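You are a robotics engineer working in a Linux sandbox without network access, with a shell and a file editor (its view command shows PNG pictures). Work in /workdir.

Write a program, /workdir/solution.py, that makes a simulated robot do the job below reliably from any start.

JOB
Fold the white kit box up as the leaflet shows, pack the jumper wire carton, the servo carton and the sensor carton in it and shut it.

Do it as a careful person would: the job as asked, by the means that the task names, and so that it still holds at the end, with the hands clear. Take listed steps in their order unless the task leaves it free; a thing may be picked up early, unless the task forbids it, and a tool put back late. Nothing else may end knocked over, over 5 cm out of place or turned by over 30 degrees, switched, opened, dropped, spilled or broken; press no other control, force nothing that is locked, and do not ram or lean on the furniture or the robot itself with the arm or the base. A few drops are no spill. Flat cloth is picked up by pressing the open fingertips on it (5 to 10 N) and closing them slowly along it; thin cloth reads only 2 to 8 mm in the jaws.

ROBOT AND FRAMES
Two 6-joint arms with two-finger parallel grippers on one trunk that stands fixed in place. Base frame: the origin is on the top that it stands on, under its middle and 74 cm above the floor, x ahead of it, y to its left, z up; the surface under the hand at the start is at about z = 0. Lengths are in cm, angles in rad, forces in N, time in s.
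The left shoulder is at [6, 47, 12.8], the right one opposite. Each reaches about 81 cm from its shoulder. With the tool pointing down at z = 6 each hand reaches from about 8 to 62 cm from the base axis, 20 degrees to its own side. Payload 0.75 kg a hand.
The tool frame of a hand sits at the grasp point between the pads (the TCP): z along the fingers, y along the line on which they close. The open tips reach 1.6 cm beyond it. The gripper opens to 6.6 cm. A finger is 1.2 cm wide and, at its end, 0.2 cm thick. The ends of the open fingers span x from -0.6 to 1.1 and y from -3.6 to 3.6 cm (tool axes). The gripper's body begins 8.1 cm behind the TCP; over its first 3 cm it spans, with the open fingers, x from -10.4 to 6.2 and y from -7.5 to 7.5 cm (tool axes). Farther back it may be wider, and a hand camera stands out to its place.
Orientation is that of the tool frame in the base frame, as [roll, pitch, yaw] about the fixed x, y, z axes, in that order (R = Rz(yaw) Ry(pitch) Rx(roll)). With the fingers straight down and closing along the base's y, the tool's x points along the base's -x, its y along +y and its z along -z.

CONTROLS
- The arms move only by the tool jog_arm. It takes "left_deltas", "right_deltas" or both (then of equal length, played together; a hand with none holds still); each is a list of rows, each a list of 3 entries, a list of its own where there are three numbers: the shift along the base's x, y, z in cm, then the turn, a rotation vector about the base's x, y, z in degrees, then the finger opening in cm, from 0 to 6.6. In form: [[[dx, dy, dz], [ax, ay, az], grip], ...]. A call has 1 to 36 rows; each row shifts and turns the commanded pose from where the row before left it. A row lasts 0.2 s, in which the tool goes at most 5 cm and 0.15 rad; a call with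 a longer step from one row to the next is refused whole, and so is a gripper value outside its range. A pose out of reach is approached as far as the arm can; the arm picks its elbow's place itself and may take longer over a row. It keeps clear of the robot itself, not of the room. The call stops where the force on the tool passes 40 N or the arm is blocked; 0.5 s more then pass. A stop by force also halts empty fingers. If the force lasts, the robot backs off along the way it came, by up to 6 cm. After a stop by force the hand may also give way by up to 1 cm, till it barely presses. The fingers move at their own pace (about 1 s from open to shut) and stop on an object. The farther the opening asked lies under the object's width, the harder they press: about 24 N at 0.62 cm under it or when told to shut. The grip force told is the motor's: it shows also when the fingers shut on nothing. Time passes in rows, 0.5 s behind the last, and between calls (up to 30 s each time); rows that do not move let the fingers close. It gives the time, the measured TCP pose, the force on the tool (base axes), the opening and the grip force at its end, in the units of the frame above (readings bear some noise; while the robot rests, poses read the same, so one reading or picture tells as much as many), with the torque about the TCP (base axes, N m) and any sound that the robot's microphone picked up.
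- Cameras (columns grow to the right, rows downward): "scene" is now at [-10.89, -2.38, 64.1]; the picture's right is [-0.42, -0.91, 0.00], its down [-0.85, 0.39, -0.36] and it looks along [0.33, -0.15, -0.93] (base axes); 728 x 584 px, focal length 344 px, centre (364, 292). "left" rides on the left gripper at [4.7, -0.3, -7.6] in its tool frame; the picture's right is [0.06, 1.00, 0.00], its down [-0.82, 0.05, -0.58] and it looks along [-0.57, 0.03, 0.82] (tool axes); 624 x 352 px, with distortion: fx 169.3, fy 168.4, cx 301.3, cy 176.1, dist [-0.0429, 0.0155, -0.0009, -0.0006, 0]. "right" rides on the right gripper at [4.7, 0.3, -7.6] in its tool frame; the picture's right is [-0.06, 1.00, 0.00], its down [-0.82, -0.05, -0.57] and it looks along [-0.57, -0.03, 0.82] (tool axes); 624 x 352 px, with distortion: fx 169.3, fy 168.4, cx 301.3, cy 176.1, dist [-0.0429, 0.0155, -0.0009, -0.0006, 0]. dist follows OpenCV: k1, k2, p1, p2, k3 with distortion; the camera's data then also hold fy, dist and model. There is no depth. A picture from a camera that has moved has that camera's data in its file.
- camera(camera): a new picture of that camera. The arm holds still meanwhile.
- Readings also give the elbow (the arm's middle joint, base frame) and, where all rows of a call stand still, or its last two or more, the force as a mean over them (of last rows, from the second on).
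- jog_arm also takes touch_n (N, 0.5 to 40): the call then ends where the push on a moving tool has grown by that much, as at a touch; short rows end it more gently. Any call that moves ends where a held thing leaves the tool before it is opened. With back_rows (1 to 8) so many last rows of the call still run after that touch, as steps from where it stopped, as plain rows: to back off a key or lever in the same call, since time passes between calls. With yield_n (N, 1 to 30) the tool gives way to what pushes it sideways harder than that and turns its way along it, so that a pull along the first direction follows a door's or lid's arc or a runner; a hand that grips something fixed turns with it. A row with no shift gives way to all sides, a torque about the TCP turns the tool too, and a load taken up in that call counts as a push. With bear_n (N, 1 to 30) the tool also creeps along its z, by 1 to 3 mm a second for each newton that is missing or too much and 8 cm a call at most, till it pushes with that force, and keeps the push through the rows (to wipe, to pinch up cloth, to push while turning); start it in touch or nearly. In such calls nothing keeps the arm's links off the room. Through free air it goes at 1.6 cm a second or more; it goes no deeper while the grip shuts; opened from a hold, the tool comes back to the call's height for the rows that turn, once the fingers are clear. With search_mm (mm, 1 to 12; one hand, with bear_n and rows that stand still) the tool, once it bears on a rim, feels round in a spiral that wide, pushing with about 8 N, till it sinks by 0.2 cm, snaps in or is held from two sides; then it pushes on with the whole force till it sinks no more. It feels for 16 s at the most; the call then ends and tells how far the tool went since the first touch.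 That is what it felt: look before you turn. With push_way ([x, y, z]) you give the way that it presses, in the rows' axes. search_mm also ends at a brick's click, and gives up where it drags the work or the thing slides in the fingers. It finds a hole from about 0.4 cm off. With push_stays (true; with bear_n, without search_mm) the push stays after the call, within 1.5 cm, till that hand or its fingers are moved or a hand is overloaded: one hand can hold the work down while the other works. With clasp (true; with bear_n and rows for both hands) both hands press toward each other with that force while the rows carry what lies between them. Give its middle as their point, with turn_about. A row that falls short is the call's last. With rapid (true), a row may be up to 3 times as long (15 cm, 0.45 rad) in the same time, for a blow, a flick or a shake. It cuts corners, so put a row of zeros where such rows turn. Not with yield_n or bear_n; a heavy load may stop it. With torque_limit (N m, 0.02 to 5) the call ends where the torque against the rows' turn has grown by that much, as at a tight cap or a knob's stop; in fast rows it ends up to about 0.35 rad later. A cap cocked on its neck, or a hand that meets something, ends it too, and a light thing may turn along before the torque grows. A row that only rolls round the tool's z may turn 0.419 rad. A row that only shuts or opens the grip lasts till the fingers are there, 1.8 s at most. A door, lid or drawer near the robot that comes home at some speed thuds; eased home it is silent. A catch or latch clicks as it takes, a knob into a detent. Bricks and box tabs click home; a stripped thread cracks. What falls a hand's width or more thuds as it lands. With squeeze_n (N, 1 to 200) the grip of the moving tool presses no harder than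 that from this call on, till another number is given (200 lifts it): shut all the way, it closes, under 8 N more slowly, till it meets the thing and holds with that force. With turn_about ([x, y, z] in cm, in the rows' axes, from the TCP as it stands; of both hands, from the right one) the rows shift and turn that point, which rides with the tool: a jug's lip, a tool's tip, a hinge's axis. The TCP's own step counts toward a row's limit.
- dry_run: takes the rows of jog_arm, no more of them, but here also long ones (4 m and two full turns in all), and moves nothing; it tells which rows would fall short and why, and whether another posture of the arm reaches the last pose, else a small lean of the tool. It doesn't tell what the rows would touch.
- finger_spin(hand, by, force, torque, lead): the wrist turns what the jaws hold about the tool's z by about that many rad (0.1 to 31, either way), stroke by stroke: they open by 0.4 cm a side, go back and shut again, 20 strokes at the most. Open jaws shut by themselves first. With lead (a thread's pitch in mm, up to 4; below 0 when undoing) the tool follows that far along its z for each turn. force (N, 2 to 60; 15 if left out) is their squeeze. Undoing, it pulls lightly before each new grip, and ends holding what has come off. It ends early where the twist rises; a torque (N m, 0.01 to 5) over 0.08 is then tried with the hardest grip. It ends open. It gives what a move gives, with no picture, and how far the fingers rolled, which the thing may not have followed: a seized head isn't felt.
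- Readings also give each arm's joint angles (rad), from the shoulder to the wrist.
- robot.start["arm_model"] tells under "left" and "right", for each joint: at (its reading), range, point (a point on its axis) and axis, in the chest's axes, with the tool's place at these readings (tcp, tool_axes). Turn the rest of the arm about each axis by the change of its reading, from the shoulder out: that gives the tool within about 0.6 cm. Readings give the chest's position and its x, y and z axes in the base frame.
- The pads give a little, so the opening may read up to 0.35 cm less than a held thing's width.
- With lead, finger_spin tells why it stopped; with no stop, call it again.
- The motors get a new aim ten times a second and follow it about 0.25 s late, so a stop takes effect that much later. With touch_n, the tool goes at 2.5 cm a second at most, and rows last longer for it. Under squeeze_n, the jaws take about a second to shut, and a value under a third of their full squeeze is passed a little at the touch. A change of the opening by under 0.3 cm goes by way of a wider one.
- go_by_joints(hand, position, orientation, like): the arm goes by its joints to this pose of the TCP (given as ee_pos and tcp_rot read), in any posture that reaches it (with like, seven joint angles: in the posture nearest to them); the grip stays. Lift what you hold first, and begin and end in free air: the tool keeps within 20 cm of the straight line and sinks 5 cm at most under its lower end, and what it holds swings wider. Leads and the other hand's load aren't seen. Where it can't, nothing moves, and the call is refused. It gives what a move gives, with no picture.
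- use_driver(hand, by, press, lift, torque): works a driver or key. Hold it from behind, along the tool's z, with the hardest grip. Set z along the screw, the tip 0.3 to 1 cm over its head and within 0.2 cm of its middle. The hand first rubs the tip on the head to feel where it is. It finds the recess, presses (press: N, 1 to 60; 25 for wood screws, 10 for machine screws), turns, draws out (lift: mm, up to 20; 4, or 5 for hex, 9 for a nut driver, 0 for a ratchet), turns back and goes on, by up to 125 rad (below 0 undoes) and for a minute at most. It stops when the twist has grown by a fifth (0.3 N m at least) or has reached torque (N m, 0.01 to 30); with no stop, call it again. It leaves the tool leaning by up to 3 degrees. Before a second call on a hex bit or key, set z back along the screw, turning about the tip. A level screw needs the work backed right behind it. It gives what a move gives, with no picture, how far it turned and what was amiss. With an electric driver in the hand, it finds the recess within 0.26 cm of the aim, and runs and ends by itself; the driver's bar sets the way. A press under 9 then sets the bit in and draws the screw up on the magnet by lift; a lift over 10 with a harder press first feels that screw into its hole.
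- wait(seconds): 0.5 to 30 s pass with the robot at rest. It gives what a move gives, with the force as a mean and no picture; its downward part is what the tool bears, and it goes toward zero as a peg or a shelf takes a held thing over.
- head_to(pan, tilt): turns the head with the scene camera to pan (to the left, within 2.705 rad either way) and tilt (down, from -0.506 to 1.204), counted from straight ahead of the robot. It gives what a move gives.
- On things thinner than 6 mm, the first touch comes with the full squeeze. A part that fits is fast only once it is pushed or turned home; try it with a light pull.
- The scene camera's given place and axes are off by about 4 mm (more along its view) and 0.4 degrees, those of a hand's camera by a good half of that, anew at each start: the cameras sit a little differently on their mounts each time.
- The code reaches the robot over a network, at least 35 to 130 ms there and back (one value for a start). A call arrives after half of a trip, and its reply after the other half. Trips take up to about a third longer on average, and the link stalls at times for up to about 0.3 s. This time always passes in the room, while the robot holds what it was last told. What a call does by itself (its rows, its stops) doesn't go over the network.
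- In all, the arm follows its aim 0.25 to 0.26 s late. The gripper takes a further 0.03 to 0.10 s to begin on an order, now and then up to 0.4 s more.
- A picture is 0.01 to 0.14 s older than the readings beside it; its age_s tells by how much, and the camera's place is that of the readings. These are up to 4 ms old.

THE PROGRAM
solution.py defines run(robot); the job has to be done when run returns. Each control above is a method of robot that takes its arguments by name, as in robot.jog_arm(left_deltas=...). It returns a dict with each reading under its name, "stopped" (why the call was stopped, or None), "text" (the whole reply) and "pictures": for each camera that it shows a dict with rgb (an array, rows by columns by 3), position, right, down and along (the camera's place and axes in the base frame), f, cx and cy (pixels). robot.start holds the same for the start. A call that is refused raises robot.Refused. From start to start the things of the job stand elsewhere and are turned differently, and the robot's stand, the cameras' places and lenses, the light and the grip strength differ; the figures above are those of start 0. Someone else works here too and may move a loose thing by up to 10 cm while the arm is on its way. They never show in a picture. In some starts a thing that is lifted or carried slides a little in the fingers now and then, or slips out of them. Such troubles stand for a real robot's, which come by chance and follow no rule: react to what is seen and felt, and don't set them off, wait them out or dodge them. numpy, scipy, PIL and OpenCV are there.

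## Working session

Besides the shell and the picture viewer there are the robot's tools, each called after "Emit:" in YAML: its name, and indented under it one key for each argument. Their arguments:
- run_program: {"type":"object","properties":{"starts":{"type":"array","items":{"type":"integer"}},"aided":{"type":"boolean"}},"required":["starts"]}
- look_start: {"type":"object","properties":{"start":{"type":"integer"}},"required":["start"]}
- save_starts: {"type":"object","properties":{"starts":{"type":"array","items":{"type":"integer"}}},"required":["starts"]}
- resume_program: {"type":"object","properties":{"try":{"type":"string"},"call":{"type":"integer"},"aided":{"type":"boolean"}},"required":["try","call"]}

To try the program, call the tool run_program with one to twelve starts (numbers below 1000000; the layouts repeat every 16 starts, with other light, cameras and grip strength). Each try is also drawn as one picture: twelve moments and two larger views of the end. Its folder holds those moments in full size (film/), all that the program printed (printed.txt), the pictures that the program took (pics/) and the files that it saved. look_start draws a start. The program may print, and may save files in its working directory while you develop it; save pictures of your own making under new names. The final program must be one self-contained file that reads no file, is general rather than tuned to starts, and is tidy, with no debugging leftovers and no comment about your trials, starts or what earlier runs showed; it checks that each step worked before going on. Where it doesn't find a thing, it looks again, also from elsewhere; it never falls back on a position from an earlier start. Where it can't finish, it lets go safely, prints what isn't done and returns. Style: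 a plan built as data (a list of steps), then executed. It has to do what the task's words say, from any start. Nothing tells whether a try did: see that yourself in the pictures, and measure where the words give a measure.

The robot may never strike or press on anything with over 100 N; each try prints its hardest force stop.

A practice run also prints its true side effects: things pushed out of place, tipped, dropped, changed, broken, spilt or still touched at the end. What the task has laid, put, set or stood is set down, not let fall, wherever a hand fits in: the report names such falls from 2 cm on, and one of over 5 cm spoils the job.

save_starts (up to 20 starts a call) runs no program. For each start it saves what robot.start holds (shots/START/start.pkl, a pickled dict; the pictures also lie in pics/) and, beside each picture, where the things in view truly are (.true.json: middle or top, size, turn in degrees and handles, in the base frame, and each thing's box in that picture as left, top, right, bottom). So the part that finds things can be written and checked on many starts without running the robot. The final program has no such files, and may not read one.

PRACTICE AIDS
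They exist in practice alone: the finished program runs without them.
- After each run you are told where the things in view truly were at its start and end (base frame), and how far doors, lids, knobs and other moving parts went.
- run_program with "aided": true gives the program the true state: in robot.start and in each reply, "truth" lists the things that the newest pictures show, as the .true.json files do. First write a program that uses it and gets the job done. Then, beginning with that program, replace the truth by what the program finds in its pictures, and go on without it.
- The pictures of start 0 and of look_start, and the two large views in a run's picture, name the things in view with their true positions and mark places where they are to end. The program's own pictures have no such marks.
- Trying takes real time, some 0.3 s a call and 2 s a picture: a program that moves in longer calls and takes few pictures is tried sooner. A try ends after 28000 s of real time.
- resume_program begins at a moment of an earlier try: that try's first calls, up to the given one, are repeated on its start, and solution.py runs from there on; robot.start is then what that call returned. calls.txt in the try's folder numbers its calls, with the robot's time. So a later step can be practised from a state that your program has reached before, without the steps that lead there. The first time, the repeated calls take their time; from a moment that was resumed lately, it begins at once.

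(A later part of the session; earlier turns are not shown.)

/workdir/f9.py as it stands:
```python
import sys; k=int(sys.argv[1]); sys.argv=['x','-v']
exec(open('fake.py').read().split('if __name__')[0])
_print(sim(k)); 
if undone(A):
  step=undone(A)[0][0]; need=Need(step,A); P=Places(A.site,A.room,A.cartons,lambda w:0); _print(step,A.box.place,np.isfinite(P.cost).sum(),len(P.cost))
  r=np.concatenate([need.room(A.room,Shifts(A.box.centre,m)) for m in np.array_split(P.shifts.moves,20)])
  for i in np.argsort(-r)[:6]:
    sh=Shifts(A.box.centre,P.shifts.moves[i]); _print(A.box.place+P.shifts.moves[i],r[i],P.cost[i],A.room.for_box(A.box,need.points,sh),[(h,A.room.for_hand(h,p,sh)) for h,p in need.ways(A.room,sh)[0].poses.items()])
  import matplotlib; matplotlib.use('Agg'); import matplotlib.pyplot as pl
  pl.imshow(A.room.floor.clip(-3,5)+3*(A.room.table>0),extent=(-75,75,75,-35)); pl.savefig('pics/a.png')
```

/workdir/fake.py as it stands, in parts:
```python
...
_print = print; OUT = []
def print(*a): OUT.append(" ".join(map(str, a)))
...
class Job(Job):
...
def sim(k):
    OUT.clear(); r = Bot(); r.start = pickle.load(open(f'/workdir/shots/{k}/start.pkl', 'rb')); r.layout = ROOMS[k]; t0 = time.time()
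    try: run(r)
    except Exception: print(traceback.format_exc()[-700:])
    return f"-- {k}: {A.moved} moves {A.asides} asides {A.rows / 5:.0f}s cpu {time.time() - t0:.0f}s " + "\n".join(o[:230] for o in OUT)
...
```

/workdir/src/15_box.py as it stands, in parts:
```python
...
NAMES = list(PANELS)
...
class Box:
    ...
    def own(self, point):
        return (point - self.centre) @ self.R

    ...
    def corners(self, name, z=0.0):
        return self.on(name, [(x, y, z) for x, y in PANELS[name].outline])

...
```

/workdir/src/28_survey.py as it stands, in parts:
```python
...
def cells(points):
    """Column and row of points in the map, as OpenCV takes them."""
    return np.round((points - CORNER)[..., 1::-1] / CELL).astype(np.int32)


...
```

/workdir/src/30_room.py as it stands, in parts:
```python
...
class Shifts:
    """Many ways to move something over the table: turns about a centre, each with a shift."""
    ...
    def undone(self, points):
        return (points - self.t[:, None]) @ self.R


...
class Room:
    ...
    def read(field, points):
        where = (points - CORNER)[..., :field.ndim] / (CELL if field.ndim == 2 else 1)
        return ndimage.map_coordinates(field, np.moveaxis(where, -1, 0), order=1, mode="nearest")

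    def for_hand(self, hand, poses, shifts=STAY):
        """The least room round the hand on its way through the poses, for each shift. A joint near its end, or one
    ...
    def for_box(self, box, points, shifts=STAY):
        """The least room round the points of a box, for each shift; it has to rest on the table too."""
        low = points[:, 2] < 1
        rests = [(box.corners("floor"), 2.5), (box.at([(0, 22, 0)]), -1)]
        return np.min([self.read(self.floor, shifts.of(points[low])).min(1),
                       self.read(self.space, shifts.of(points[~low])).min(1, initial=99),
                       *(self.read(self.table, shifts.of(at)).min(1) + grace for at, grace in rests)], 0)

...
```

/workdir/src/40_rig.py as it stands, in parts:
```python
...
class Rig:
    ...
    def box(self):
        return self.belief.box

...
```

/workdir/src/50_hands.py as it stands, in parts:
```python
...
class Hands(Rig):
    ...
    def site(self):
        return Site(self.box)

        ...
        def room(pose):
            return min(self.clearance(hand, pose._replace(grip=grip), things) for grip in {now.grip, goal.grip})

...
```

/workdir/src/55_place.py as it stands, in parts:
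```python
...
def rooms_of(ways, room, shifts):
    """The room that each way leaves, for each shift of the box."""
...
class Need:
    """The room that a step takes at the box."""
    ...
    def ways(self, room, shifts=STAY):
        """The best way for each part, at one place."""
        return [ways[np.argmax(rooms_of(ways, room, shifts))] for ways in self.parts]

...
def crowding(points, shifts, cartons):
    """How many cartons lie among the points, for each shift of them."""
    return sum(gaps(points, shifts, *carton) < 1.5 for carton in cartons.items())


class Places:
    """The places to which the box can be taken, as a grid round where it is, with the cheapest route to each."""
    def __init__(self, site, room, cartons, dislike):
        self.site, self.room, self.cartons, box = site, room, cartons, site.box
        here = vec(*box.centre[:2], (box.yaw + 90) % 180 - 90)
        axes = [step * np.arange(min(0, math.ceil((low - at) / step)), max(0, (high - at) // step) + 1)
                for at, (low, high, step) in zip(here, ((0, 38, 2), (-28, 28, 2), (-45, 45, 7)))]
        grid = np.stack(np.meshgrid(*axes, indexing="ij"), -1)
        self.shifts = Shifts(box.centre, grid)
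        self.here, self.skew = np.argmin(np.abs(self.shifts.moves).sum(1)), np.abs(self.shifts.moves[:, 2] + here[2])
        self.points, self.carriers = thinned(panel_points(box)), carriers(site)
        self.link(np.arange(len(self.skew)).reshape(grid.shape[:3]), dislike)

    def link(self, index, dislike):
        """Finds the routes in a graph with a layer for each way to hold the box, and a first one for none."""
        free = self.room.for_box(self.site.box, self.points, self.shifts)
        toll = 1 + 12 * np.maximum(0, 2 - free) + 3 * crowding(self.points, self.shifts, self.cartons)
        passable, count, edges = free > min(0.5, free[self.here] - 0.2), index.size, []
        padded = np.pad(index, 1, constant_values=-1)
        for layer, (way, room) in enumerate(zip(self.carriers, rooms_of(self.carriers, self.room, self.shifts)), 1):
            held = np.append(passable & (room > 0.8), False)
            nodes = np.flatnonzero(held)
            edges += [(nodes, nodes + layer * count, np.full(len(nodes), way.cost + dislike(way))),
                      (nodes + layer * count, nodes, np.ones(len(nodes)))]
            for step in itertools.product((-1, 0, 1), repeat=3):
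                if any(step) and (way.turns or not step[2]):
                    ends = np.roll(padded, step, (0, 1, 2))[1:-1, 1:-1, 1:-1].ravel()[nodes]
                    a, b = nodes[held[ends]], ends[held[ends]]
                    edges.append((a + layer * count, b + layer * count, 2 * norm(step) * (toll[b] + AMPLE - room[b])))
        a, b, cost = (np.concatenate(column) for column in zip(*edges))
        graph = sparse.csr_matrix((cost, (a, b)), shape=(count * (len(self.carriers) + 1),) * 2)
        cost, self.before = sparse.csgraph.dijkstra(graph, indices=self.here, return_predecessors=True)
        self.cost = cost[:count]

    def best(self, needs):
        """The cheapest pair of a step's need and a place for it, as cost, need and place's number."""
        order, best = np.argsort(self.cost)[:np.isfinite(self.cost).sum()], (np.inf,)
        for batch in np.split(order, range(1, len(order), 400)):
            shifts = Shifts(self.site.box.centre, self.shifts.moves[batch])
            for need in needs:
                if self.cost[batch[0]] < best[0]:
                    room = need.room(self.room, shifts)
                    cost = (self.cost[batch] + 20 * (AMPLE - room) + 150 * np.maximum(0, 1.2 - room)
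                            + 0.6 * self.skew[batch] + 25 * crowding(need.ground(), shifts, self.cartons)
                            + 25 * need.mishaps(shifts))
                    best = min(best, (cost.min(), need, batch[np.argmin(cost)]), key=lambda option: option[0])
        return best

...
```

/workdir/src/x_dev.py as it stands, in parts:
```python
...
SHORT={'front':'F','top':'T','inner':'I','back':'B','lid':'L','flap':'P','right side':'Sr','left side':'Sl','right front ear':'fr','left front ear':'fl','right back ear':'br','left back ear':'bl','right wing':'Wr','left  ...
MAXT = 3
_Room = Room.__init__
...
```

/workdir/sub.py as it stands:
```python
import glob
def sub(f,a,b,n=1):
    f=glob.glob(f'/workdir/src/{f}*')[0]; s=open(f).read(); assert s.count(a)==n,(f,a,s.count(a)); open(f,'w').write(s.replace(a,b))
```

```bash
cd /workdir && python3 - <<'E'
s=open('f9.py').read().split("  import matplotlib")[0]
s+='''  im=np.dstack([80+60*(A.room.table>0)+100*(A.room.floor<0)]*3).astype(np.uint8); im[::2,::2][A.room.space[:,:,1]<0]=(0,0,255)
  im=cv2.resize(im,None,fx=3,fy=3,interpolation=0)
  for n in NAMES: cv2.polylines(im,[cells(A.box.corners(n))*3],True,(0,255,0))
  for m in P.shifts.moves[np.isfinite(P.cost)]: cv2.circle(im,tuple(map(int,cells(A.box.centre+m*(1,1,0))*3)),2,(255,0,0),-1)
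  cv2.imwrite('pics/a.png',im[::-1,::-1][100:600])
  free=A.room.for_box(A.box,P.points,P.shifts); R=rooms_of(P.carriers,A.room,P.shifts)
  for y in np.unique(P.shifts.moves[:,1])[::2]:
    m=(P.shifts.moves[:,1]==y); _print('%.0f'%(y+A.box.centre[1]),'%.1f'%free[m].max(),np.minimum(R[:,m],free[m]+.3).max(1))
  _print([w.name for w in P.carriers])
'''
open('f9.py','w').write(s)
E
OMP_NUM_THREADS=1 python3 f9.py 9 2>&1 | tail -16 | cut -c1-400
```

```text
[  8.  -17.5  -7. ] 2.421022415161133 inf [2.4] [('right', array([3.4])), ('left', array([3.]))]
-28 4.0 [ 2.5 -3.1 -3.1  2.5  2.5 -3.1 -3.1  2.   2.5 -3.1  2.5  2.5  1.6]
-24 5.3 [ 2.5 -3.1 -3.1  2.5  2.5 -3.1 -3.1  2.5  2.5 -3.1  2.5  1.8  1.5]
-20 6.6 [ 2.5 -3.1 -3.1  2.5  2.5 -3.1 -3.1  2.5  2.5  1.8  2.5  2.   1.7]
-16 7.5 [ 2.5  1.3  1.5  2.5  2.5 -0.6 -0.5  2.5  2.5  2.5  2.5  2.5  2.5]
-12 6.4 [ 2.5  2.5  2.5  2.5  2.5  0.  -0.7  2.5  2.5  2.5  2.5  2.5  2.5]
-8 3.6 [2.4 1.8 1.8 1.8 1.8 1.3 1.3 2.5 2.5 2.5 2.5 2.5 2.5]
-4 1.2 [1.4 0.9 0.9 0.9 0.9 1.3 1.5 1.5 1.5 1.5 1.5 1.5 1.5]
0 3.3 [2.5 1.4 1.4 1.4 1.4 0.4 0.4 0.4 0.4 1.5 1.5 1.5 2.5]
4 1.3 [ 1.6  1.6  1.5  1.6  1.6 -0.2  0.1 -0.4 -0.5  1.5  1.2  1.2  1.6]
8 1.2 [ 1.5  1.3  1.3  1.2  1.3  0.2  0.8  0.2  0.7  1.5  1.5 -0.5  1.2]
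12 2.8 [ 0.8  2.5  2.5  0.7  0.8  0.8  2.3  0.7  1.   2.5  2.5 -0.7 -0.7]
16 4.8 [ 0.3  2.5  2.5  0.3  0.3  2.5  2.5 -0.1 -0.2  2.5  1.5  0.3 -0.4]
20 7.9 [-0.2  2.5  2.5 -3.1 -3.1  2.5  2.5 -3.1 -3.1  2.5 -3.1 -1.  -0.6]
24 4.2 [-0.1  2.5  2.5 -3.1 -3.1  2.5  2.5 -3.1 -3.1  2.1 -3.1 -0.5 -0.5]
[(('left', (0, 18, 16)),), ('left', np.float64(9.15), np.float64(0.0), np.float64(3.0), 90), ('left', np.float64(9.15), np.float64(0.0), np.float64(3.0), -90), ('right', np.float64(9.15), np.float64(0.0), np.float64(3.0), 90), ('right', np.float64(9.15), np.float64(0.0), np.float64(3.0), -90), ('left', np.float64(-9.15), np.float64(0.0), np.float64(3.0), 90), ('left', np.float64(-9.15), np.float64
```

View /workdir/pics/a.png

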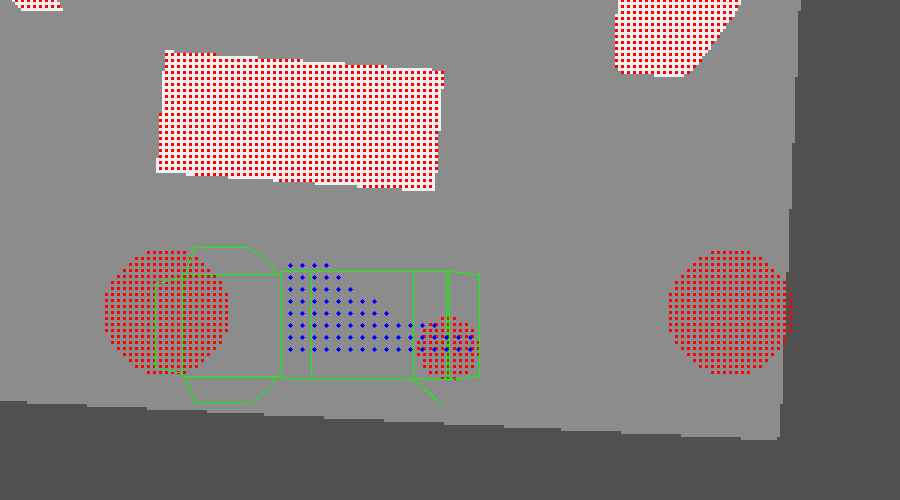

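```bash
cd /workdir && python3 - <<'E'
from sub import sub
sub('55','''        toll = 1 + 12 * np.maximum(0, 2 - free) + 3 * crowding(self.points, self.shifts, self.cartons)
        passable, count, edges = free > min(0.5, free[self.here] - 0.2), index.size, []
''','''        toll = 1 + 12 * np.maximum(0, 2 - free) + 3 * crowding(self.points, self.shifts, self.cartons)
        toll += 30 * (free < min(0.5, free[self.here] - 0.2))
        passable, count, edges = free > min(-0.4, free[self.here] - 0.2), index.size, []
''')
sub('55','''        self.here, self.skew = np.argmin(np.abs(self.shifts.moves).sum(1)), np.abs(self.shifts.moves[:, 2] + here[2])
''','''        _, y, skew = (self.shifts.moves + here).T
        # The last steps want the box square to the robot, and its lid ahead of the trunk.
        self.here, self.astray = np.argmin(np.abs(self.shifts.moves).sum(1)), 0.6 * abs(skew) + 3 * np.maximum(0, site.mirror * y)
''')
sub('55','np.arange(len(self.skew))','np.arange(len(skew))')
sub('55','0.6 * self.skew[batch]','self.astray[batch]')
E
OMP_NUM_THREADS=1 timeout 575 python3 fake.py 2>&1 | cut -c1-200
```

```text
-- 0: 6 moves 2 asides 744s cpu 56s The box is folded, packed and shut.
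-- 1: 11 moves 1 asides 778s cpu 59s The box is folded, packed and shut.
-- 2: 9 moves 2 asides 796s cpu 58s The box is folded, packed and shut.
-- 3: 8 moves 3 asides 810s cpu 59s The box is folded, packed and shut.
-- 4: 11 moves 0 asides 782s cpu 58s The box is folded, packed and shut.
-- 5: 8 moves 0 asides 740s cpu 52s The box is folded, packed and shut.
-- 6: 6 moves 0 asides 732s cpu 49s The box is folded, packed and shut.
-- 7: 5 moves 1 asides 696s cpu 50s The box is folded, packed and shut.
-- 8: 4 moves 1 asides 323s cpu 31s Trouble with the near front ear: there is no room for the near front ear.
Trouble with the near front ear: there is no room for the near front ear.
Not done: the near front ear, the front wall, the inner wall, the jumper wire carton, the servo carton, the sensor carton, the far wing, the near wing, the flap, the lid.
-- 9: 6 moves 2 asides 428s cpu 43s Trouble with the front wall: there is no room for the front wall.
Trouble with the front wall: there is no room for the front wall.
Not done: the front wall, the inner wall, the jumper wire carton, the servo carton, the sensor carton, the far wing, the near wing, the flap, the lid.
-- 10: 7 moves 2 asides 755s cpu 55s The box is folded, packed and shut.
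-- 11: 4 moves 1 asides 679s cpu 43s The box is folded, packed and shut.
-- 12: 6 moves 0 asides 687s cpu 54s The box is folded, packed and shut.
-- 13: 8 moves 1 asides 758s cpu 55s The box is folded, packed and shut.
-- 14: 9 moves 1 asides 750s cpu 56s The box is folded, packed and shut.
-- 15: 5 moves 2 asides 346s cpu 37s Trouble with the near front ear: there is no room for the near front ear.
Trouble with the near front ear: there is no room for the near front ear.
Not done: the near front ear, the front wall, the inner wall, the jumper wire carton, the servo carton, the sensor carton, the far wing, the near wing, the flap, the lid.
```

```bash
cd /workdir && cat > f9.py <<'E'
import sys; k=int(sys.argv[1]); sys.argv=['x','-v']
exec(open('fake.py').read().split('if __name__')[0])
_mr=Job.make_room
def mr(s,steps):
    r=_mr(s,steps); print('@',r[0],s.box.place); return r
Job.make_room=mr
_print("\n".join(l for l in sim(k).split("\n") if l[:1] in "@-T" or 'aside' in l)[:1500])
if undone(A):
  step=undone(A)[0][0]; need=Need(step,A); P=Places(A.site,A.room,A.cartons,lambda w:0); _print(step,A.box.place,np.isfinite(P.cost).sum(),len(P.cost))
  r=np.concatenate([need.room(A.room,Shifts(A.box.centre,m)) for m in np.array_split(P.shifts.moves,20)])
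  for i in list(np.argsort(-r)[:1])+list(np.argsort(-r+99*np.isinf(P.cost))[:2]):
    sh=Shifts(A.box.centre,P.shifts.moves[i]); _print(A.box.place+P.shifts.moves[i],r[i].round(1),P.cost[i].round(),A.room.for_box(A.box,need.points,sh),[(h,A.room.for_hand(h,p,sh)) for h,p in need.ways(A.room,sh)[0].poses.items()])
  im=np.dstack([80+60*(A.room.table>0)+100*(A.room.floor<0)]*3).astype(np.uint8); im[::2,::2][A.room.space[:,:,1]<0]=(0,0,255)
  im=cv2.resize(im,None,fx=3,fy=3,interpolation=0)
  for n in NAMES: cv2.polylines(im,[cells(A.box.corners(n))*3],True,(0,255,0))
  for m in P.shifts.moves[np.isfinite(P.cost)]: cv2.circle(im,tuple(map(int,cells(A.box.centre+m*(1,1,0))*3)),3,(255,0,0),-1)
  for m in P.shifts.moves[r>1]: cv2.circle(im,tuple(map(int,cells(A.box.centre+m*(1,1,0))*3)),1,(0,255,255),-1)
  cv2.imwrite(f'pics/f{k}.png',im[::-1,::-1][200:540])
E
export OMP_NUM_THREADS=1; (python3 f9.py 8 > o8 2>&1; ) & (python3 f9.py 9 > o9 2>&1; python3 f9.py 15 > o15 2>&1); wait; cat o8 o9 o15 | cut -c1-150; python3 -c "
import cv2,numpy as np
cv2.imwrite('pics/a.png',np.vstack([cv2.imread(f'pics/f{k}.png') for k in (8,9,15)]))"
```

```text
-- 8: 4 moves 1 asides 323s cpu 26s plan the far side room 1.9 move [-12.   2. -14.] legs [7]
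@ the far side [  4.    6.5 -11. ]
@ the near side [  8.   12.5 -25. ]
@ the far back ear [ 2.   6.5 -4. ]
   aside servo carton right 180 0 Lying(p=array([ 37., -48.,   0.]), yaw=np.float64(80.23648834228516))
@ the near back ear [ 2.   6.5 -4. ]
@ the far front ear [ 2.  -1.5 -4. ]
Trouble with the near front ear: there is no room for the near front ear.
Trouble with the near front ear: there is no room for the near front ear.
the near front ear [ 2.  -1.5 -4. ] 1781 7280
[  6.  -19.5 -18. ] 2.5 475.0 [3.2] [('right', array([4.6])), ('left', array([3.2]))]
[18.  -3.5  3. ] 2.5 326.0 [2.8] [('right', array([3.7])), ('left', array([6.3]))]
[18.  -3.5 10. ] 2.5 319.0 [2.7] [('right', array([2.5])), ('left', array([6.4]))]
-- 9: 6 moves 2 asides 428s cpu 37s plan the far side room 1.0 move [ -6. -12.  -7.] legs [6, 2]
   aside jumper wire carton right 180 0 Lying(p=array([ 31., -45.,   0.]), yaw=np.float64(140.05159759521484))
@ the far side [  4.    6.5 -14. ]
@ the near side [  4.   10.5 -21. ]
@ the far back ear [ 2.   4.5 -7. ]
@ the near back ear [ 2.   4.5 -7. ]
@ the far front ear [2.  0.5 0. ]
   aside servo carton right 180 0 Lying(p=array([ 43., -51.,   0.]), yaw=np.float64(217.45559692382812))
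@ the near front ear [ 0.  -3.5  0. ]
Trouble with the front wall: there is no room for the front wall.
Trouble with the front wall: there is no room for the front wall.
the front wall [ 0.  -3.5  0. ] 108 7280
[ 16.  -13.5  42. ] 2.3 inf [7.2] [('right', array([3.5])), ('left', array([2.9]))]
[4.  0.5 0. ] -0.1 167.0 [-0.1] [('right', array([0.1])), ('left', array([0.2]))]
[ 4.   0.5 -7. ] -0.2 188.0 [0.] [('right', array([-0.])), ('left', array([0.1]))]
-- 15: 5 moves 2 asides 346s cpu 31s plan the far side room 1.4 move [ 0. -4.  0.] legs [3]
   aside sensor carton right 180 0 Lying(p=array([ 31., -48.,   0.]), yaw=np.float64(66.47225952148438))
@ the far side [  3.5  12.5 351. ]
@ the near side [  5.5  12.5 344. ]
   aside servo carton right 0 0 Lying(p=array([ 43., -48.,   0.]), yaw=np.float64(26.07393455505371))
@ the far back ear [  1.5   2.5 358. ]
@ the far front ear [  1.5  -1.5 358. ]
@ the near back ear [  3.5   4.5 351. ]
Trouble with the near front ear: there is no room for the near front ear.
Trouble with the near front ear: there is no room for the near front ear.
the near front ear [  3.5   4.5 351. ] 1725 6916
[  1.5 -21.5 337. ] 2.5 676.0 [3.8] [('right', array([6.4])), ('left', array([2.6]))]
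[  1.5 -19.5 330. ] 2.5 677.0 [2.8] [('right', array([7.])), ('left', array([2.7]))]
[  3.5 -21.5 337. ] 2.5 679.0 [4.] [('right', array([5.4])), ('left', array([2.5]))]
```

View /workdir/pics/a.png

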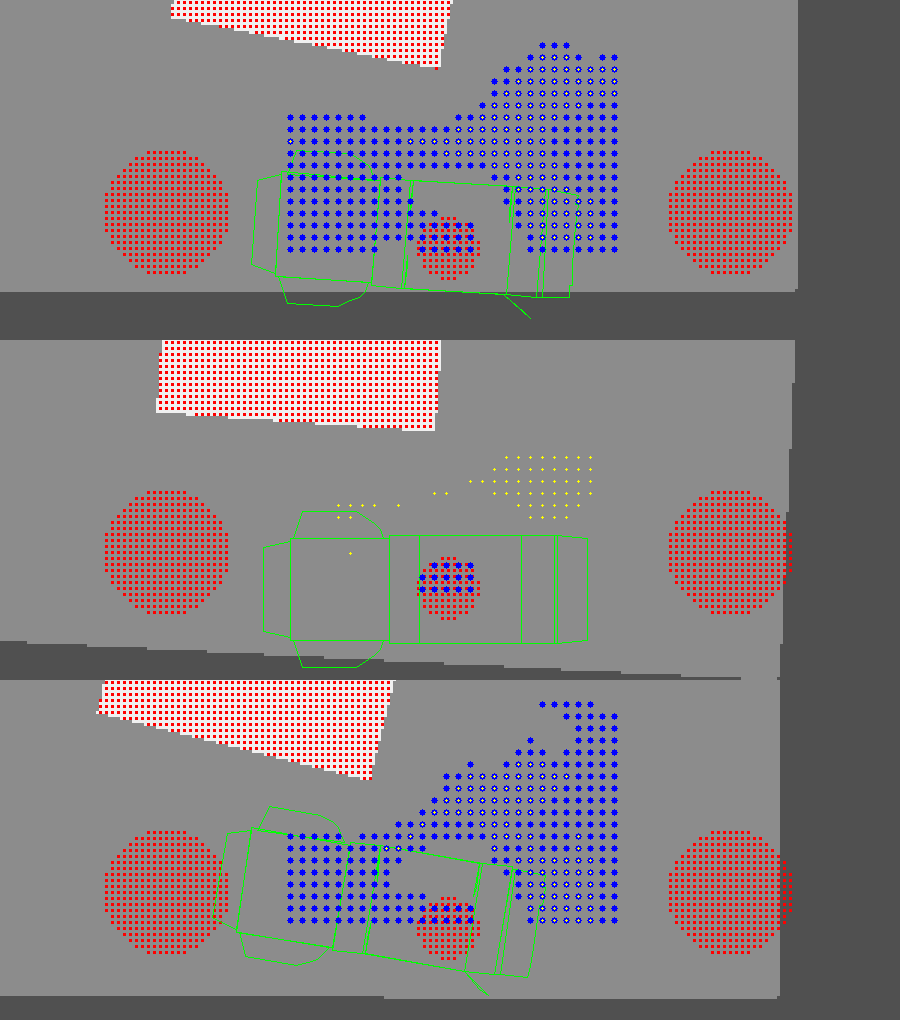

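```bash
cd /workdir && python3 - <<'E'
from sub import sub
sub('55','''        _, y, skew = (self.shifts.moves + here).T
        # The last steps want the box square to the robot, and its lid ahead of the trunk.
        self.here, self.astray = np.argmin(np.abs(self.shifts.moves).sum(1)), 0.6 * abs(skew) + 3 * np.maximum(0, site.mirror * y)
''','''        self.here = np.argmin(np.abs(self.shifts.moves).sum(1))
        # The box is best square to the robot, and where its walls won't shut the trunk in.
        u, v, _ = site.own(self.shifts.undone(np.zeros((1, 3)))[:, 0]).T
        self.astray = 0.6 * np.abs(self.shifts.moves[:, 2] + here[2]) + 300 * ((abs(u) < 12) & (v > -25) & (v < 12))
''')
sub('55','np.arange(len(skew))','np.arange(len(u))')
sub('55','''+ 150 * np.maximum(0, 1.2 - room)
''','''+ 150 * np.maximum(0, 1.2 - room)
                            + 1000 * (room < 0.3)
''')
E
OMP_NUM_THREADS=1 timeout 575 python3 fake.py 8 9 15 0 2 3 6 13 7 1 2>&1 | cut -c1-200
```

```text
-- 8: 12 moves 1 asides 833s cpu 54s The box is folded, packed and shut.
-- 9: 8 moves 3 asides 776s cpu 60s The box is folded, packed and shut.
-- 15: 13 moves 1 asides 874s cpu 65s The box is folded, packed and shut.
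-- 0: 7 moves 2 asides 773s cpu 50s The box is folded, packed and shut.
-- 2: 10 moves 1 asides 779s cpu 45s The box is folded, packed and shut.
-- 3: 11 moves 1 asides 798s cpu 48s The box is folded, packed and shut.
-- 6: 7 moves 0 asides 735s cpu 44s The box is folded, packed and shut.
-- 13: 8 moves 0 asides 731s cpu 52s The box is folded, packed and shut.
-- 7: 5 moves 1 asides 690s cpu 46s The box is folded, packed and shut.
-- 1: 11 moves 1 asides 780s cpu 55s The box is folded, packed and shut.
```

```bash
cd /workdir && sed -i 's/^MAXT = 3/MAXT = 6/' src/x_dev.py && ./mk && rm -rf bak/c2 && cp -r src bak/c2
```

```text
(no output)
```

Emit:
run_program:
  starts: [16,18,19,21,22,24,25,26,27,28,29,31]
  aided: true

```text
start 16: the program crashed; ended at 1251 s after 480 calls; force stops 0; side effects: none; picture: runs/072_start16/film.png
truly, at the start (base frame, cm): white kit box middle [19.4, 6.6, 0.2], turned 23.0 degrees; jumper wire carton middle [11.9, -18.2, 0.9], turned -110.0 degrees; white kit box inside top [19.3, 6.7, 0.3], turned 23.0 degrees; servo carton middle [0.5, -18.0, 1.0], turned -83.0 degrees; sensor carton middle [7.7, -30.9, 1.0], turned -67.0 degrees; label printer power button middle [48.1, -40.2, 8.3], slid to -0.0 (shut 0.0, open 0.2); box leaflet middle [44.9, 23.8, 13.3], turned -84.0 degrees; label printer middle [56.9, -37.0, 6.5], turned -92.0 degrees; eighth socket switch middle [68.5, 43.5, 33.7], turned to 7.0 degrees (shut -7.0, open 7.0); white kit box right lid wing middle [20.3, 31.3, 0.2], turned to 0.0 degrees (shut 90.0, open 0.0); tape dispenser middle [62.5, 60.0, 3.6], turned -87.0 degrees; white kit box right back ear middle [25.6, 21.5, 0.2], turned to 0.0 degrees (shut 90.0, open 0.0);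 white kit box lid flap middle [6.5, 36.1, 0.2], turned to 0.0 degrees (shut 90.0, open 0.0); white kit box lid middle [10.6, 26.7, 0.2], turned to 0.0 degrees (shut 90.0, open 0.0); white kit box right side middle [30.1, 11.3, 0.2], turned to 0.0 degrees (shut 90.0, open 0.0); white kit box back wall middle [14.9, 16.9, 0.2], turned to -0.0 degrees (shut 90.0, open 0.0)
truly, at the end (base frame, cm): white kit box middle [24.3, -7.0, 0.2], turned 2.0 degrees; white kit box inside top [24.3, -6.8, 0.3], turned 2.0 degrees; label printer power button middle [48.1, -40.2, 8.3], slid to -0.0 (shut 0.0, open 0.2); box leaflet middle [44.9, 23.8, 13.3], turned -84.0 degrees; white kit box wall top middle [24.6, -15.4, 5.2], turned to 94.8 degrees (shut 90.0, open 0.0); white kit box front wall middle [24.6, -15.7, 2.7], turned to 89.5 degrees (shut 90.0, open 0.0); white kit box inner wall middle [24.6, -15.0, 2.7], turned to 84.3 degrees (shut 90.0, open 0.0); white kit box lid flap middle [24.6, -14.5, 2.5], turned to 85.2 degrees (shut 90.0, open 0.0); label printer middle [56.9, -37.0, 6.5], turned -92.0 degrees; white kit box lid middle [24.3, -6.3, 4.9], turned to 94.6 degrees (shut 90.0, open 0.0); white kit box left side middle [15.2, -7.3, 2.7], turned to 90.1 degrees (shut 90.0, open 0.0); white kit box left lid wing middle [15.5, -6.9, 2.9], turned to 88.5 degrees (shut 90.0, open 0.0)
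truly, parts that move: label printer power button slides from 0 (shut) to 2 (open) mm: -0 at the start, -0 to -0 on the way, -0 at the end; eighth socket switch turns from -7 (shut) to 7 (open) degrees: 7 at the start, 7 to 7 on the way, 7 at the end; white kit box right lid wing turns from 90 (shut) to 0 (open) degrees: 0 at the start, 0 to 167.4 on the way, 99.9 at the end; white kit box right back ear turns from 90 (shut) to 0 (open) degrees: 0 at the start, -77.3 to 151.1 on the way, 89.5 at the end; white kit box lid flap turns from 90 (shut) to 0 (open) degrees: 0 at the start, 0 to 123 on the way, 85.2 at the end; white kit box lid turns from 90 (shut) to 0 (open) degrees: 0 at the start, -0.5 to 94.7 on the way, 94.6 at the end; white kit box right side turns from 90 (shut) to 0 (open) degrees: 0 at the start, 0 to 160.5 on the way, 90.2 at the end; white kit box back wall turns from 90 (shut) to 0 (open) degrees: -0 at the start, -0.9 to 90.5 on the way, 87.7 at the end
Traceback (most recent call last):
  File "solution.py", line 2240, in run
    pickle.dump(A.log, open("log.pkl", "wb")); pickle.dump(A.hist, open("state.pkl", "wb"))
                                               ~~~~~~~~~~~^^^^^^^^^^^^^^^^^^^^^^^^^^^^^^^^^
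_pickle.PicklingError: Can't pickle <class '<run_path>.Bend'>: import of module '<run_path>' failed

start 18: the program crashed; ended at 1192 s after 461 calls; force stops 0; side effects: none; picture: runs/072_start18/film.png
truly, at the start (base frame, cm): white kit box middle [16.5, 3.7, 0.2], turned 4.0 degrees; jumper wire carton middle [16.5, -28.4, 0.9], turned -87.0 degrees; white kit box inside top [16.5, 3.9, 0.3], turned 4.0 degrees; servo carton middle [24.2, -41.4, 1.0], turned 143.0 degrees; sensor carton middle [4.3, -17.5, 1.0], turned -93.0 degrees; white kit box right side middle [28.2, 4.4, 0.2], turned to 0.0 degrees (shut 90.0, open 0.0); white kit box right front ear middle [28.9, -6.8, 0.2], turned to -0.0 degrees (shut 90.0, open 0.0); box leaflet middle [42.5, 15.5, 13.3], turned -95.0 degrees; label printer power button middle [48.1, -50.2, 8.3], slid to -0.0 (shut 0.0, open 0.2); white kit box front wall middle [17.2, -7.5, 0.2], turned to -0.0 degrees (shut 90.0, open 0.0); white kit box right back ear middle [27.4, 15.6, 0.2], turned to 0.0 degrees (shut 90.0, open 0.0); white kit box wall top middle [17.4, -10.4, 0.2], turned to -0.0 degrees (shut 90.0, open 0.0); white kit box inner wall middle [17.6, -13.2, 0.2], turned to -0.0 degrees (shut 90.0, open 0.0); white kit box back wall middle [15.8, 14.9, 0.2], turned to -0.0 degrees (shut 90.0, open 0.0); label printer middle [56.9, -47.0, 6.5], turned -92.0 degrees; white kit box left side middle [4.8, 2.9, 0.2], turned to 0.0 degrees (shut 90.0, open 0.0)
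truly, at the end (base frame, cm): white kit box middle [19.2, -3.8, 0.2], turned -8.0 degrees; white kit box inside top [19.2, -3.6, 0.3], turned -8.0 degrees; label printer power button middle [48.1, -50.2, 8.3], slid to -0.0 (shut 0.0, open 0.2); white kit box wall top middle [18.1, -12.1, 5.2], turned to 94.9 degrees (shut 90.0, open 0.0); box leaflet middle [42.5, 15.5, 13.3], turned -95.0 degrees; white kit box front wall middle [18.0, -12.4, 2.7], turned to 89.5 degrees (shut 90.0, open 0.0); label printer middle [56.9, -47.0, 6.5], turned -92.0 degrees; white kit box inner wall middle [18.1, -11.7, 2.7], turned to 84.3 degrees (shut 90.0, open 0.0); white kit box lid flap middle [18.2, -11.2, 2.6], turned to 85.6 degrees (shut 90.0, open 0.0)
truly, parts that move: white kit box right side turns from 90 (shut) to 0 (open) degrees: 0 at the start, 0 to 158.1 on the way, 89.9 at the end; white kit box right front ear turns from 90 (shut) to 0 (open) degrees: -0 at the start, -69.6 to 149.7 on the way, 89.6 at the end; label printer power button slides from 0 (shut) to 2 (open) mm: -0 at the start, -0 to -0 on the way, -0 at the end; white kit box front wall turns from 90 (shut) to 0 (open) degrees: -0 at the start, -1.2 to 90.5 on the way, 89.5 at the end; white kit box right back ear turns from 90 (shut) to 0 (open) degrees: 0 at the start, -69.5 to 151.1 on the way, 89.5 at the end; white kit box wall top turns from 90 (shut) to 0 (open) degrees: -0 at the start, -0.5 to 98.2 on the way, 94.9 at the end; white kit box inner wall turns from 90 (shut) to 0 (open) degrees: -0 at the start, -1.1 to 110 on the way, 84.3 at the end; white kit box back wall turns from 90 (shut) to 0 (open) degrees: -0 at the start, -1.6 to 90.5 on the way, 87.7 at the end
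Traceback (most recent call last):
  File "solution.py", line 2240, in run
    pickle.dump(A.log, open("log.pkl", "wb")); pickle.dump(A.hist, open("state.pkl", "wb"))
                                               ~~~~~~~~~~~^^^^^^^^^^^^^^^^^^^^^^^^^^^^^^^^^
_pickle.PicklingError: Can't pickle <class '<run_path>.Bend'>: import of module '<run_path>' failed

start 19: the program crashed; ended at 1374 s after 551 calls; force stops 1, the hardest at 44 N; side effects: pack box flap is still touched; picture: runs/072_start19/film.png
truly, at the start (base frame, cm): white kit box middle [2.7, 16.0, 0.2], turned -1.0 degrees; jumper wire carton middle [12.3, -14.5, 0.9], turned 128.0 degrees; white kit box inside top [2.8, 16.1, 0.3], turned -1.0 degrees; servo carton middle [1.5, -11.5, 1.0], turned 18.0 degrees; sensor carton middle [26.1, 2.4, 1.0], turned -97.0 degrees; box leaflet middle [44.7, 7.4, 13.3], turned -84.0 degrees; white kit box right front ear middle [14.3, 4.6, 0.2], turned to -0.0 degrees (shut 90.0, open 0.0); white kit box right side middle [14.5, 15.9, 0.2], turned to 0.0 degrees (shut 90.0, open 0.0); white kit box right lid wing middle [13.6, 38.1, 0.2], turned to 0.0 degrees (shut 90.0, open 0.0); white kit box right back ear middle [14.6, 27.0, 0.2], turned to 0.0 degrees (shut 90.0, open 0.0); white kit box wall top middle [2.6, 1.9, 0.2], turned to -0.0 degrees (shut 90.0, open 0.0); white kit box front wall middle [2.6, 4.8, 0.2], turned to -0.0 degrees (shut 90.0, open 0.0); white kit box inner wall middle [2.6, -1.0, 0.2], turned to -0.0 degrees (shut 90.0, open 0.0); white kit box lid middle [3.0, 37.9, 0.2], turned to 0.0 degrees (shut 90.0, open 0.0); white kit box back wall middle [2.9, 27.2, 0.2], turned to -0.0 degrees (shut 90.0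, open 0.0); tape dispenser middle [57.5, 65.0, 3.6], turned -87.0 degrees
truly, at the end (base frame, cm): white kit box middle [22.6, 2.4, 0.2], turned -5.0 degrees; sensor carton middle [25.3, -1.7, 1.3], turned 85.0 degrees; white kit box front wall middle [21.9, -6.3, 2.7], turned to 89.5 degrees (shut 90.0, open 0.0); white kit box wall top middle [21.9, -5.9, 5.2], turned to 93.9 degrees (shut 90.0, open 0.0); white kit box inner wall middle [21.9, -5.5, 2.7], turned to 85.3 degrees (shut 90.0, open 0.0); white kit box lid flap middle [22.0, -4.8, 9.2], turned to 79.9 degrees (shut 90.0, open 0.0); white kit box lid middle [22.8, 3.8, 8.1], turned to 73.9 degrees (shut 90.0, open 0.0); white kit box left side middle [13.5, 3.2, 2.7], turned to 90.1 degrees (shut 90.0, open 0.0); white kit box left lid wing middle [13.9, 3.6, 6.4], turned to 88.3 degrees (shut 90.0, open 0.0); white kit box right lid wing middle [31.0, 2.1, 6.4], turned to 98.7 degrees (shut 90.0, open 0.0); white kit box back wall middle [23.4, 11.2, 2.7], turned to 85.4 degrees (shut 90.0, open 0.0); box leaflet middle [44.7, 7.4, 13.3], turned -84.0 degrees; label printer power button middle [43.1, -35.2, 8.3], slid to -0.0 (shut 0.0, open 0.2); label printer middle [51.9, -32.0, 6.5], turned -92.0 degrees
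truly, parts that move: white kit box right front ear turns from 90 (shut) to 0 (open) degrees: -0 at the start, -67.9 to 150 on the way, 89.6 at the end; white kit box right side turns from 90 (shut) to 0 (open) degrees: 0 at the start, 0 to 157.6 on the way, 90.1 at the end; white kit box right lid wing turns from 90 (shut) to 0 (open) degrees: 0 at the start, 0 to 166.2 on the way, 98.7 at the end; white kit box right back ear turns from 90 (shut) to 0 (open) degrees: 0 at the start, -67.9 to 150.6 on the way, 89.4 at the end; white kit box wall top turns from 90 (shut) to 0 (open) degrees: -0 at the start, -0 to 98.1 on the way, 93.9 at the end; white kit box front wall turns from 90 (shut) to 0 (open) degrees: -0 at the start, -1.4 to 90.5 on the way, 89.5 at the end; white kit box inner wall turns from 90 (shut) to 0 (open) degrees: -0 at the start, -0 to 109.3 on the way, 85.3 at the end; white kit box lid turns from 90 (shut) to 0 (open) degrees: 0 at the start, -0.6 to 79.6 on the way, 73.9 at the end
Traceback (most recent call last):
  File "solution.py", line 2240, in run
    pickle.dump(A.log, open("log.pkl", "wb")); pickle.dump(A.hist, open("state.pkl", "wb"))
                                               ~~~~~~~~~~~^^^^^^^^^^^^^^^^^^^^^^^^^^^^^^^^^
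_pickle.PicklingError: Can't pickle <class '<run_path>.Bend'>: import of module '<run_path>' failed

start 21: the program crashed; ended at 1119 s after 428 calls; force stops 0; side effects: none; picture: runs/072_start21/film.png
truly, at the start (base frame, cm): white kit box middle [16.8, -18.5, 0.2], turned 156.0 degrees; jumper wire carton middle [9.8, 24.4, 0.9], turned -130.0 degrees; white kit box inside top [16.7, -18.7, 0.3], turned 156.0 degrees; servo carton middle [24.3, 13.1, 1.0], turned 72.0 degrees; sensor carton middle [0.3, 14.8, 1.0], turned 107.0 degrees; white kit box left front ear middle [32.0, -12.9, 0.2], turned to -0.0 degrees (shut 90.0, open 0.0); white kit box left side middle [27.5, -23.2, 0.2], turned to 0.0 degrees (shut 90.0, open 0.0); white kit box left back ear middle [23.1, -33.5, 0.2], turned to 0.0 degrees (shut 90.0, open 0.0); white kit box front wall middle [21.3, -8.2, 0.2], turned to -0.0 degrees (shut 90.0, open 0.0); white kit box wall top middle [22.4, -5.6, 0.2], turned to -0.0 degrees (shut 90.0, open 0.0); white kit box inner wall middle [23.6, -3.0, 0.2], turned to -0.0 degrees (shut 90.0, open 0.0); white kit box back wall middle [12.3, -28.8, 0.2], turned to -0.0 degrees (shut 90.0, open 0.0); white kit box left lid wing middle [17.7, -43.2, 0.2], turned to 0.0 degrees (shut 90.0, open 0.0); white kit box right front ear middle [10.6, -3.5, 0.2], turned to -0.0 degrees (shut 90.0, open 0.0); white kit box right side middle [6.1, -13.9, 0.2], turned to 0.0 degrees (shut 90.0, open 0.0); white kit box lid middle [8.0, -38.6, 0.2], turned to 0.0 degrees (shut 90.0, open 0.0)
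truly, at the end (base frame, cm): white kit box middle [21.1, 7.2, 0.2], turned -179.0 degrees; white kit box wall top middle [20.9, 15.5, 5.2], turned to 94.7 degrees (shut 90.0, open 0.0); white kit box front wall middle [20.9, 15.9, 2.7], turned to 89.5 degrees (shut 90.0, open 0.0); white kit box inner wall middle [20.9, 15.2, 2.7], turned to 84.5 degrees (shut 90.0, open 0.0); white kit box lid flap middle [20.9, 14.7, 2.6], turned to 85.7 degrees (shut 90.0, open 0.0); white kit box lid middle [21.1, 6.5, 5.0], turned to 94.1 degrees (shut 90.0, open 0.0); white kit box left side middle [30.2, 7.4, 2.7], turned to 90.1 degrees (shut 90.0, open 0.0); white kit box right side middle [11.9, 7.0, 2.7], turned to 90.1 degrees (shut 90.0, open 0.0)
truly, parts that move: white kit box left front ear turns from 90 (shut) to 0 (open) degrees: -0 at the start, -69.6 to 148.9 on the way, 89.7 at the end; white kit box left side turns from 90 (shut) to 0 (open) degrees: 0 at the start, 0 to 158.1 on the way, 90.1 at the end; white kit box left back ear turns from 90 (shut) to 0 (open) degrees: 0 at the start, -69.5 to 151.8 on the way, 89.7 at the end; white kit box front wall turns from 90 (shut) to 0 (open) degrees: -0 at the start, -0.1 to 90.5 on the way, 89.5 at the end; white kit box wall top turns from 90 (shut) to 0 (open) degrees: -0 at the start, -0 to 97.4 on the way, 94.7 at the end; white kit box inner wall turns from 90 (shut) to 0 (open) degrees: -0 at the start, -1 to 111.1 on the way, 84.5 at the end; white kit box back wall turns from 90 (shut) to 0 (open) degrees: -0 at the start, -0.5 to 90.5 on the way, 87.7 at the end; white kit box left lid wing turns from 90 (shut) to 0 (open) degrees: 0 at the start, 0 to 168.5 on the way, 100.9 at the end
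Traceback (most recent call last):
  File "solution.py", line 2240, in run
    pickle.dump(A.log, open("log.pkl", "wb")); pickle.dump(A.hist, open("state.pkl", "wb"))
                                               ~~~~~~~~~~~^^^^^^^^^^^^^^^^^^^^^^^^^^^^^^^^^
_pickle.PicklingError: Can't pickle <class '<run_path>.Bend'>: import of module '<run_path>' failed

start 22: the program crashed; ended at 1181 s after 457 calls; force stops 1, the hardest at 44 N; side effects: none; picture: runs/072_start22/film.png
truly, at the start (base frame, cm): white kit box middle [25.4, 4.9, 0.2], turned -19.0 degrees; jumper wire carton middle [-0.2, -17.0, 0.9], turned -109.0 degrees; white kit box inside top [25.5, 5.1, 0.3], turned -19.0 degrees; servo carton middle [24.9, -26.6, 1.0], turned 128.0 degrees; sensor carton middle [34.3, -16.8, 1.0], turned 23.0 degrees; label printer power button middle [48.1, -40.2, 8.3], slid to -0.0 (shut 0.0, open 0.2); white kit box right side middle [36.4, 1.0, 0.2], turned to -0.0 degrees (shut 90.0, open 0.0); white kit box front wall middle [21.7, -5.7, 0.2], turned to 0.0 degrees (shut 90.0, open 0.0); white kit box right front ear middle [32.7, -9.6, 0.2], turned to -0.0 degrees (shut 90.0, open 0.0); white kit box wall top middle [20.7, -8.4, 0.2], turned to 0.0 degrees (shut 90.0, open 0.0); white kit box inner wall middle [19.8, -11.1, 0.2], turned to 0.0 degrees (shut 90.0, open 0.0); white kit box back wall middle [29.1, 15.5, 0.2], turned to -0.0 degrees (shut 90.0, open 0.0); white kit box right back ear middle [40.1, 11.6, 0.2], turned to 0.0 degrees (shut 90.0, open 0.0); white kit box left side middle [14.3, 8.8, 0.2], turned to 0.0 degrees (shut 90.0, open 0.0); white kit box left front ear middle [10.6, -1.8, 0.2], turned to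 0.0 degrees (shut 90.0, open 0.0); label printer middle [56.9, -37.0, 6.5], turned -92.0 degrees
truly, at the end (base frame, cm): white kit box middle [22.1, -9.0, 0.2], turned -1.0 degrees; white kit box inside top [22.1, -8.9, 0.3], turned -1.0 degrees; label printer power button middle [48.1, -40.2, 8.3], slid to -0.0 (shut 0.0, open 0.2); white kit box wall top middle [22.0, -17.4, 5.2], turned to 94.8 degrees (shut 90.0, open 0.0); white kit box front wall middle [22.0, -17.7, 2.7], turned to 89.5 degrees (shut 90.0, open 0.0); white kit box inner wall middle [22.0, -17.0, 2.7], turned to 84.4 degrees (shut 90.0, open 0.0); white kit box lid flap middle [22.0, -16.6, 2.8], turned to 86.2 degrees (shut 90.0, open 0.0); label printer middle [56.9, -37.0, 6.5], turned -92.0 degrees; white kit box lid middle [22.1, -8.3, 5.1], turned to 93.5 degrees (shut 90.0, open 0.0); white kit box right side middle [31.3, -9.2, 2.7], turned to 90.2 degrees (shut 90.0, open 0.0); white kit box right lid wing middle [30.6, -8.8, 3.1], turned to 97.9 degrees (shut 90.0, open 0.0); white kit box left lid wing middle [13.8, -8.5, 3.1], turned to 101.0 degrees (shut 90.0, open 0.0); white kit box left side middle [13.0, -8.9, 2.7], turned to 90.1 degrees (shut 90.0, open 0.0)
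truly, parts that move: label printer power button slides from 0 (shut) to 2 (open) mm: -0 at the start, -0 to -0 on the way, -0 at the end; white kit box right side turns from 90 (shut) to 0 (open) degrees: -0 at the start, -0 to 160.6 on the way, 90.2 at the end; white kit box front wall turns from 90 (shut) to 0 (open) degrees: 0 at the start, -0.1 to 90.5 on the way, 89.5 at the end; white kit box right front ear turns from 90 (shut) to 0 (open) degrees: -0 at the start, -77.5 to 149.8 on the way, 89.6 at the end; white kit box wall top turns from 90 (shut) to 0 (open) degrees: 0 at the start, 0 to 97.4 on the way, 94.8 at the end; white kit box inner wall turns from 90 (shut) to 0 (open) degrees: 0 at the start, -1.2 to 110.3 on the way, 84.4 at the end; white kit box back wall turns from 90 (shut) to 0 (open) degrees: -0 at the start, -1.1 to 90.5 on the way, 87.6 at the end; white kit box right back ear turns from 90 (shut) to 0 (open) degrees: 0 at the start, -77.5 to 151.6 on the way, 89.5 at the end
Traceback (most recent call last):
  File "solution.py", line 2240, in run
    pickle.dump(A.log, open("log.pkl", "wb")); pickle.dump(A.hist, open("state.pkl", "wb"))
                                               ~~~~~~~~~~~^^^^^^^^^^^^^^^^^^^^^^^^^^^^^^^^^
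_pickle.PicklingError: Can't pickle <class '<run_path>.Bend'>: import of module '<run_path>' failed

start 24: the program crashed; ended at 1159 s after 454 calls; force stops 7, the hardest at 57 N; side effects: pack box is still touched; pack box front is still touched; pack box roll is still touched; picture: runs/072_start24/film.png
truly, at the start (base frame, cm): white kit box middle [16.2, 4.1, 0.2], turned 2.0 degrees; jumper wire carton middle [15.5, -23.6, 0.9], turned 105.0 degrees; white kit box inside top [16.2, 4.3, 0.3], turned 2.0 degrees; servo carton middle [3.6, -19.5, 1.0], turned -101.0 degrees; sensor carton middle [27.7, -23.1, 1.0], turned 96.0 degrees; label printer power button middle [48.1, -40.2, 8.3], slid to -0.0 (shut 0.0, open 0.2); box leaflet middle [43.9, 20.5, 13.3], turned -102.0 degrees; label printer middle [56.9, -37.0, 6.5], turned -92.0 degrees; white kit box right lid wing middle [25.9, 26.8, 0.2], turned to 0.0 degrees (shut 90.0, open 0.0); tape dispenser middle [62.5, 60.0, 3.6], turned -87.0 degrees; white kit box lid flap middle [14.8, 36.2, 0.2], turned to 0.0 degrees (shut 90.0, open 0.0); white kit box lid middle [15.2, 26.0, 0.2], turned to -0.0 degrees (shut 90.0, open 0.0); white kit box right back ear middle [27.4, 15.7, 0.2], turned to 0.0 degrees (shut 90.0, open 0.0)
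truly, at the end (base frame, cm): white kit box middle [18.2, -1.7, 0.2], turned 9.0 degrees; jumper wire carton middle [15.5, -23.6, 0.9], turned 105.0 degrees; white kit box inside top [18.2, -1.6, 0.3], turned 9.0 degrees; servo carton middle [3.6, -19.5, 1.0], turned -101.0 degrees; sensor carton middle [27.7, -23.1, 1.0], turned 96.0 degrees; white kit box inner wall middle [19.1, -7.3, 6.4], turned to 17.1 degrees (shut 90.0, open 0.0); white kit box wall top middle [19.5, -9.9, 5.5], turned to 55.0 degrees (shut 90.0, open 0.0); white kit box front wall middle [19.5, -10.3, 2.7], turned to 90.8 degrees (shut 90.0, open 0.0); white kit box back wall middle [16.5, 9.4, 0.2], turned to 0.1 degrees (shut 90.0, open 0.0); white kit box left back ear middle [10.7, 5.5, 2.8], turned to 90.3 degrees (shut 90.0, open 0.0); white kit box right back ear middle [23.2, 7.5, 2.7], turned to 89.2 degrees (shut 90.0, open 0.0); white kit box left side middle [9.1, -3.2, 2.7], turned to 88.5 degrees (shut 90.0, open 0.0); white kit box right side middle [27.3, -0.3, 2.7], turned to 89.9 degrees (shut 90.0, open 0.0); white kit box lid middle [14.9, 19.9, 0.2], turned to -0.1 degrees (shut 90.0, open 0.0); white kit box left lid wing middle [4.3, 18.6, 0.2], turned to 0.0 degrees (shut 90.0, open 0.0); white kit box right lid wing middle [25.4, 21.9, 0.2], turned to 0.1 degrees (shut 90.0, open 0.0)
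truly, parts that move: label printer power button slides from 0 (shut) to 2 (open) mm: -0 at the start, -0 to -0 on the way, -0 at the end; white kit box right lid wing turns from 90 (shut) to 0 (open) degrees: 0 at the start, 0 to 0.1 on the way, 0.1 at the end; white kit box lid flap turns from 90 (shut) to 0 (open) degrees: 0 at the start, 0 to 0 on the way, 0 at the end; white kit box lid turns from 90 (shut) to 0 (open) degrees: -0 at the start, -0.2 to 0.3 on the way, -0.1 at the end; white kit box right back ear turns from 90 (shut) to 0 (open) degrees: 0 at the start, -72.3 to 150.5 on the way, 89.2 at the end; white kit box left lid wing turns from 90 (shut) to 0 (open) degrees: 0 at the start, 0 to 0.1 on the way, 0 at the end; white kit box back wall turns from 90 (shut) to 0 (open) degrees: 0 at the start, -1 to 0.7 on the way, 0.1 at the end; white kit box inner wall turns from 90 (shut) to 0 (open) degrees: 0 at the start, -0.8 to 37.3 on the way, 17.1 at the end
Traceback (most recent call last):
  File "solution.py", line 2240, in run
    pickle.dump(A.log, open("log.pkl", "wb")); pickle.dump(A.hist, open("state.pkl", "wb"))
                                               ~~~~~~~~~~~^^^^^^^^^^^^^^^^^^^^^^^^^^^^^^^^^
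_pickle.PicklingError: Can't pickle <class '<run_path>.Bend'>: import of module '<run_path>' failed

start 25: the program crashed; ended at 1239 s after 526 calls; force stops 0; side effects: none; picture: runs/072_start25/film.png
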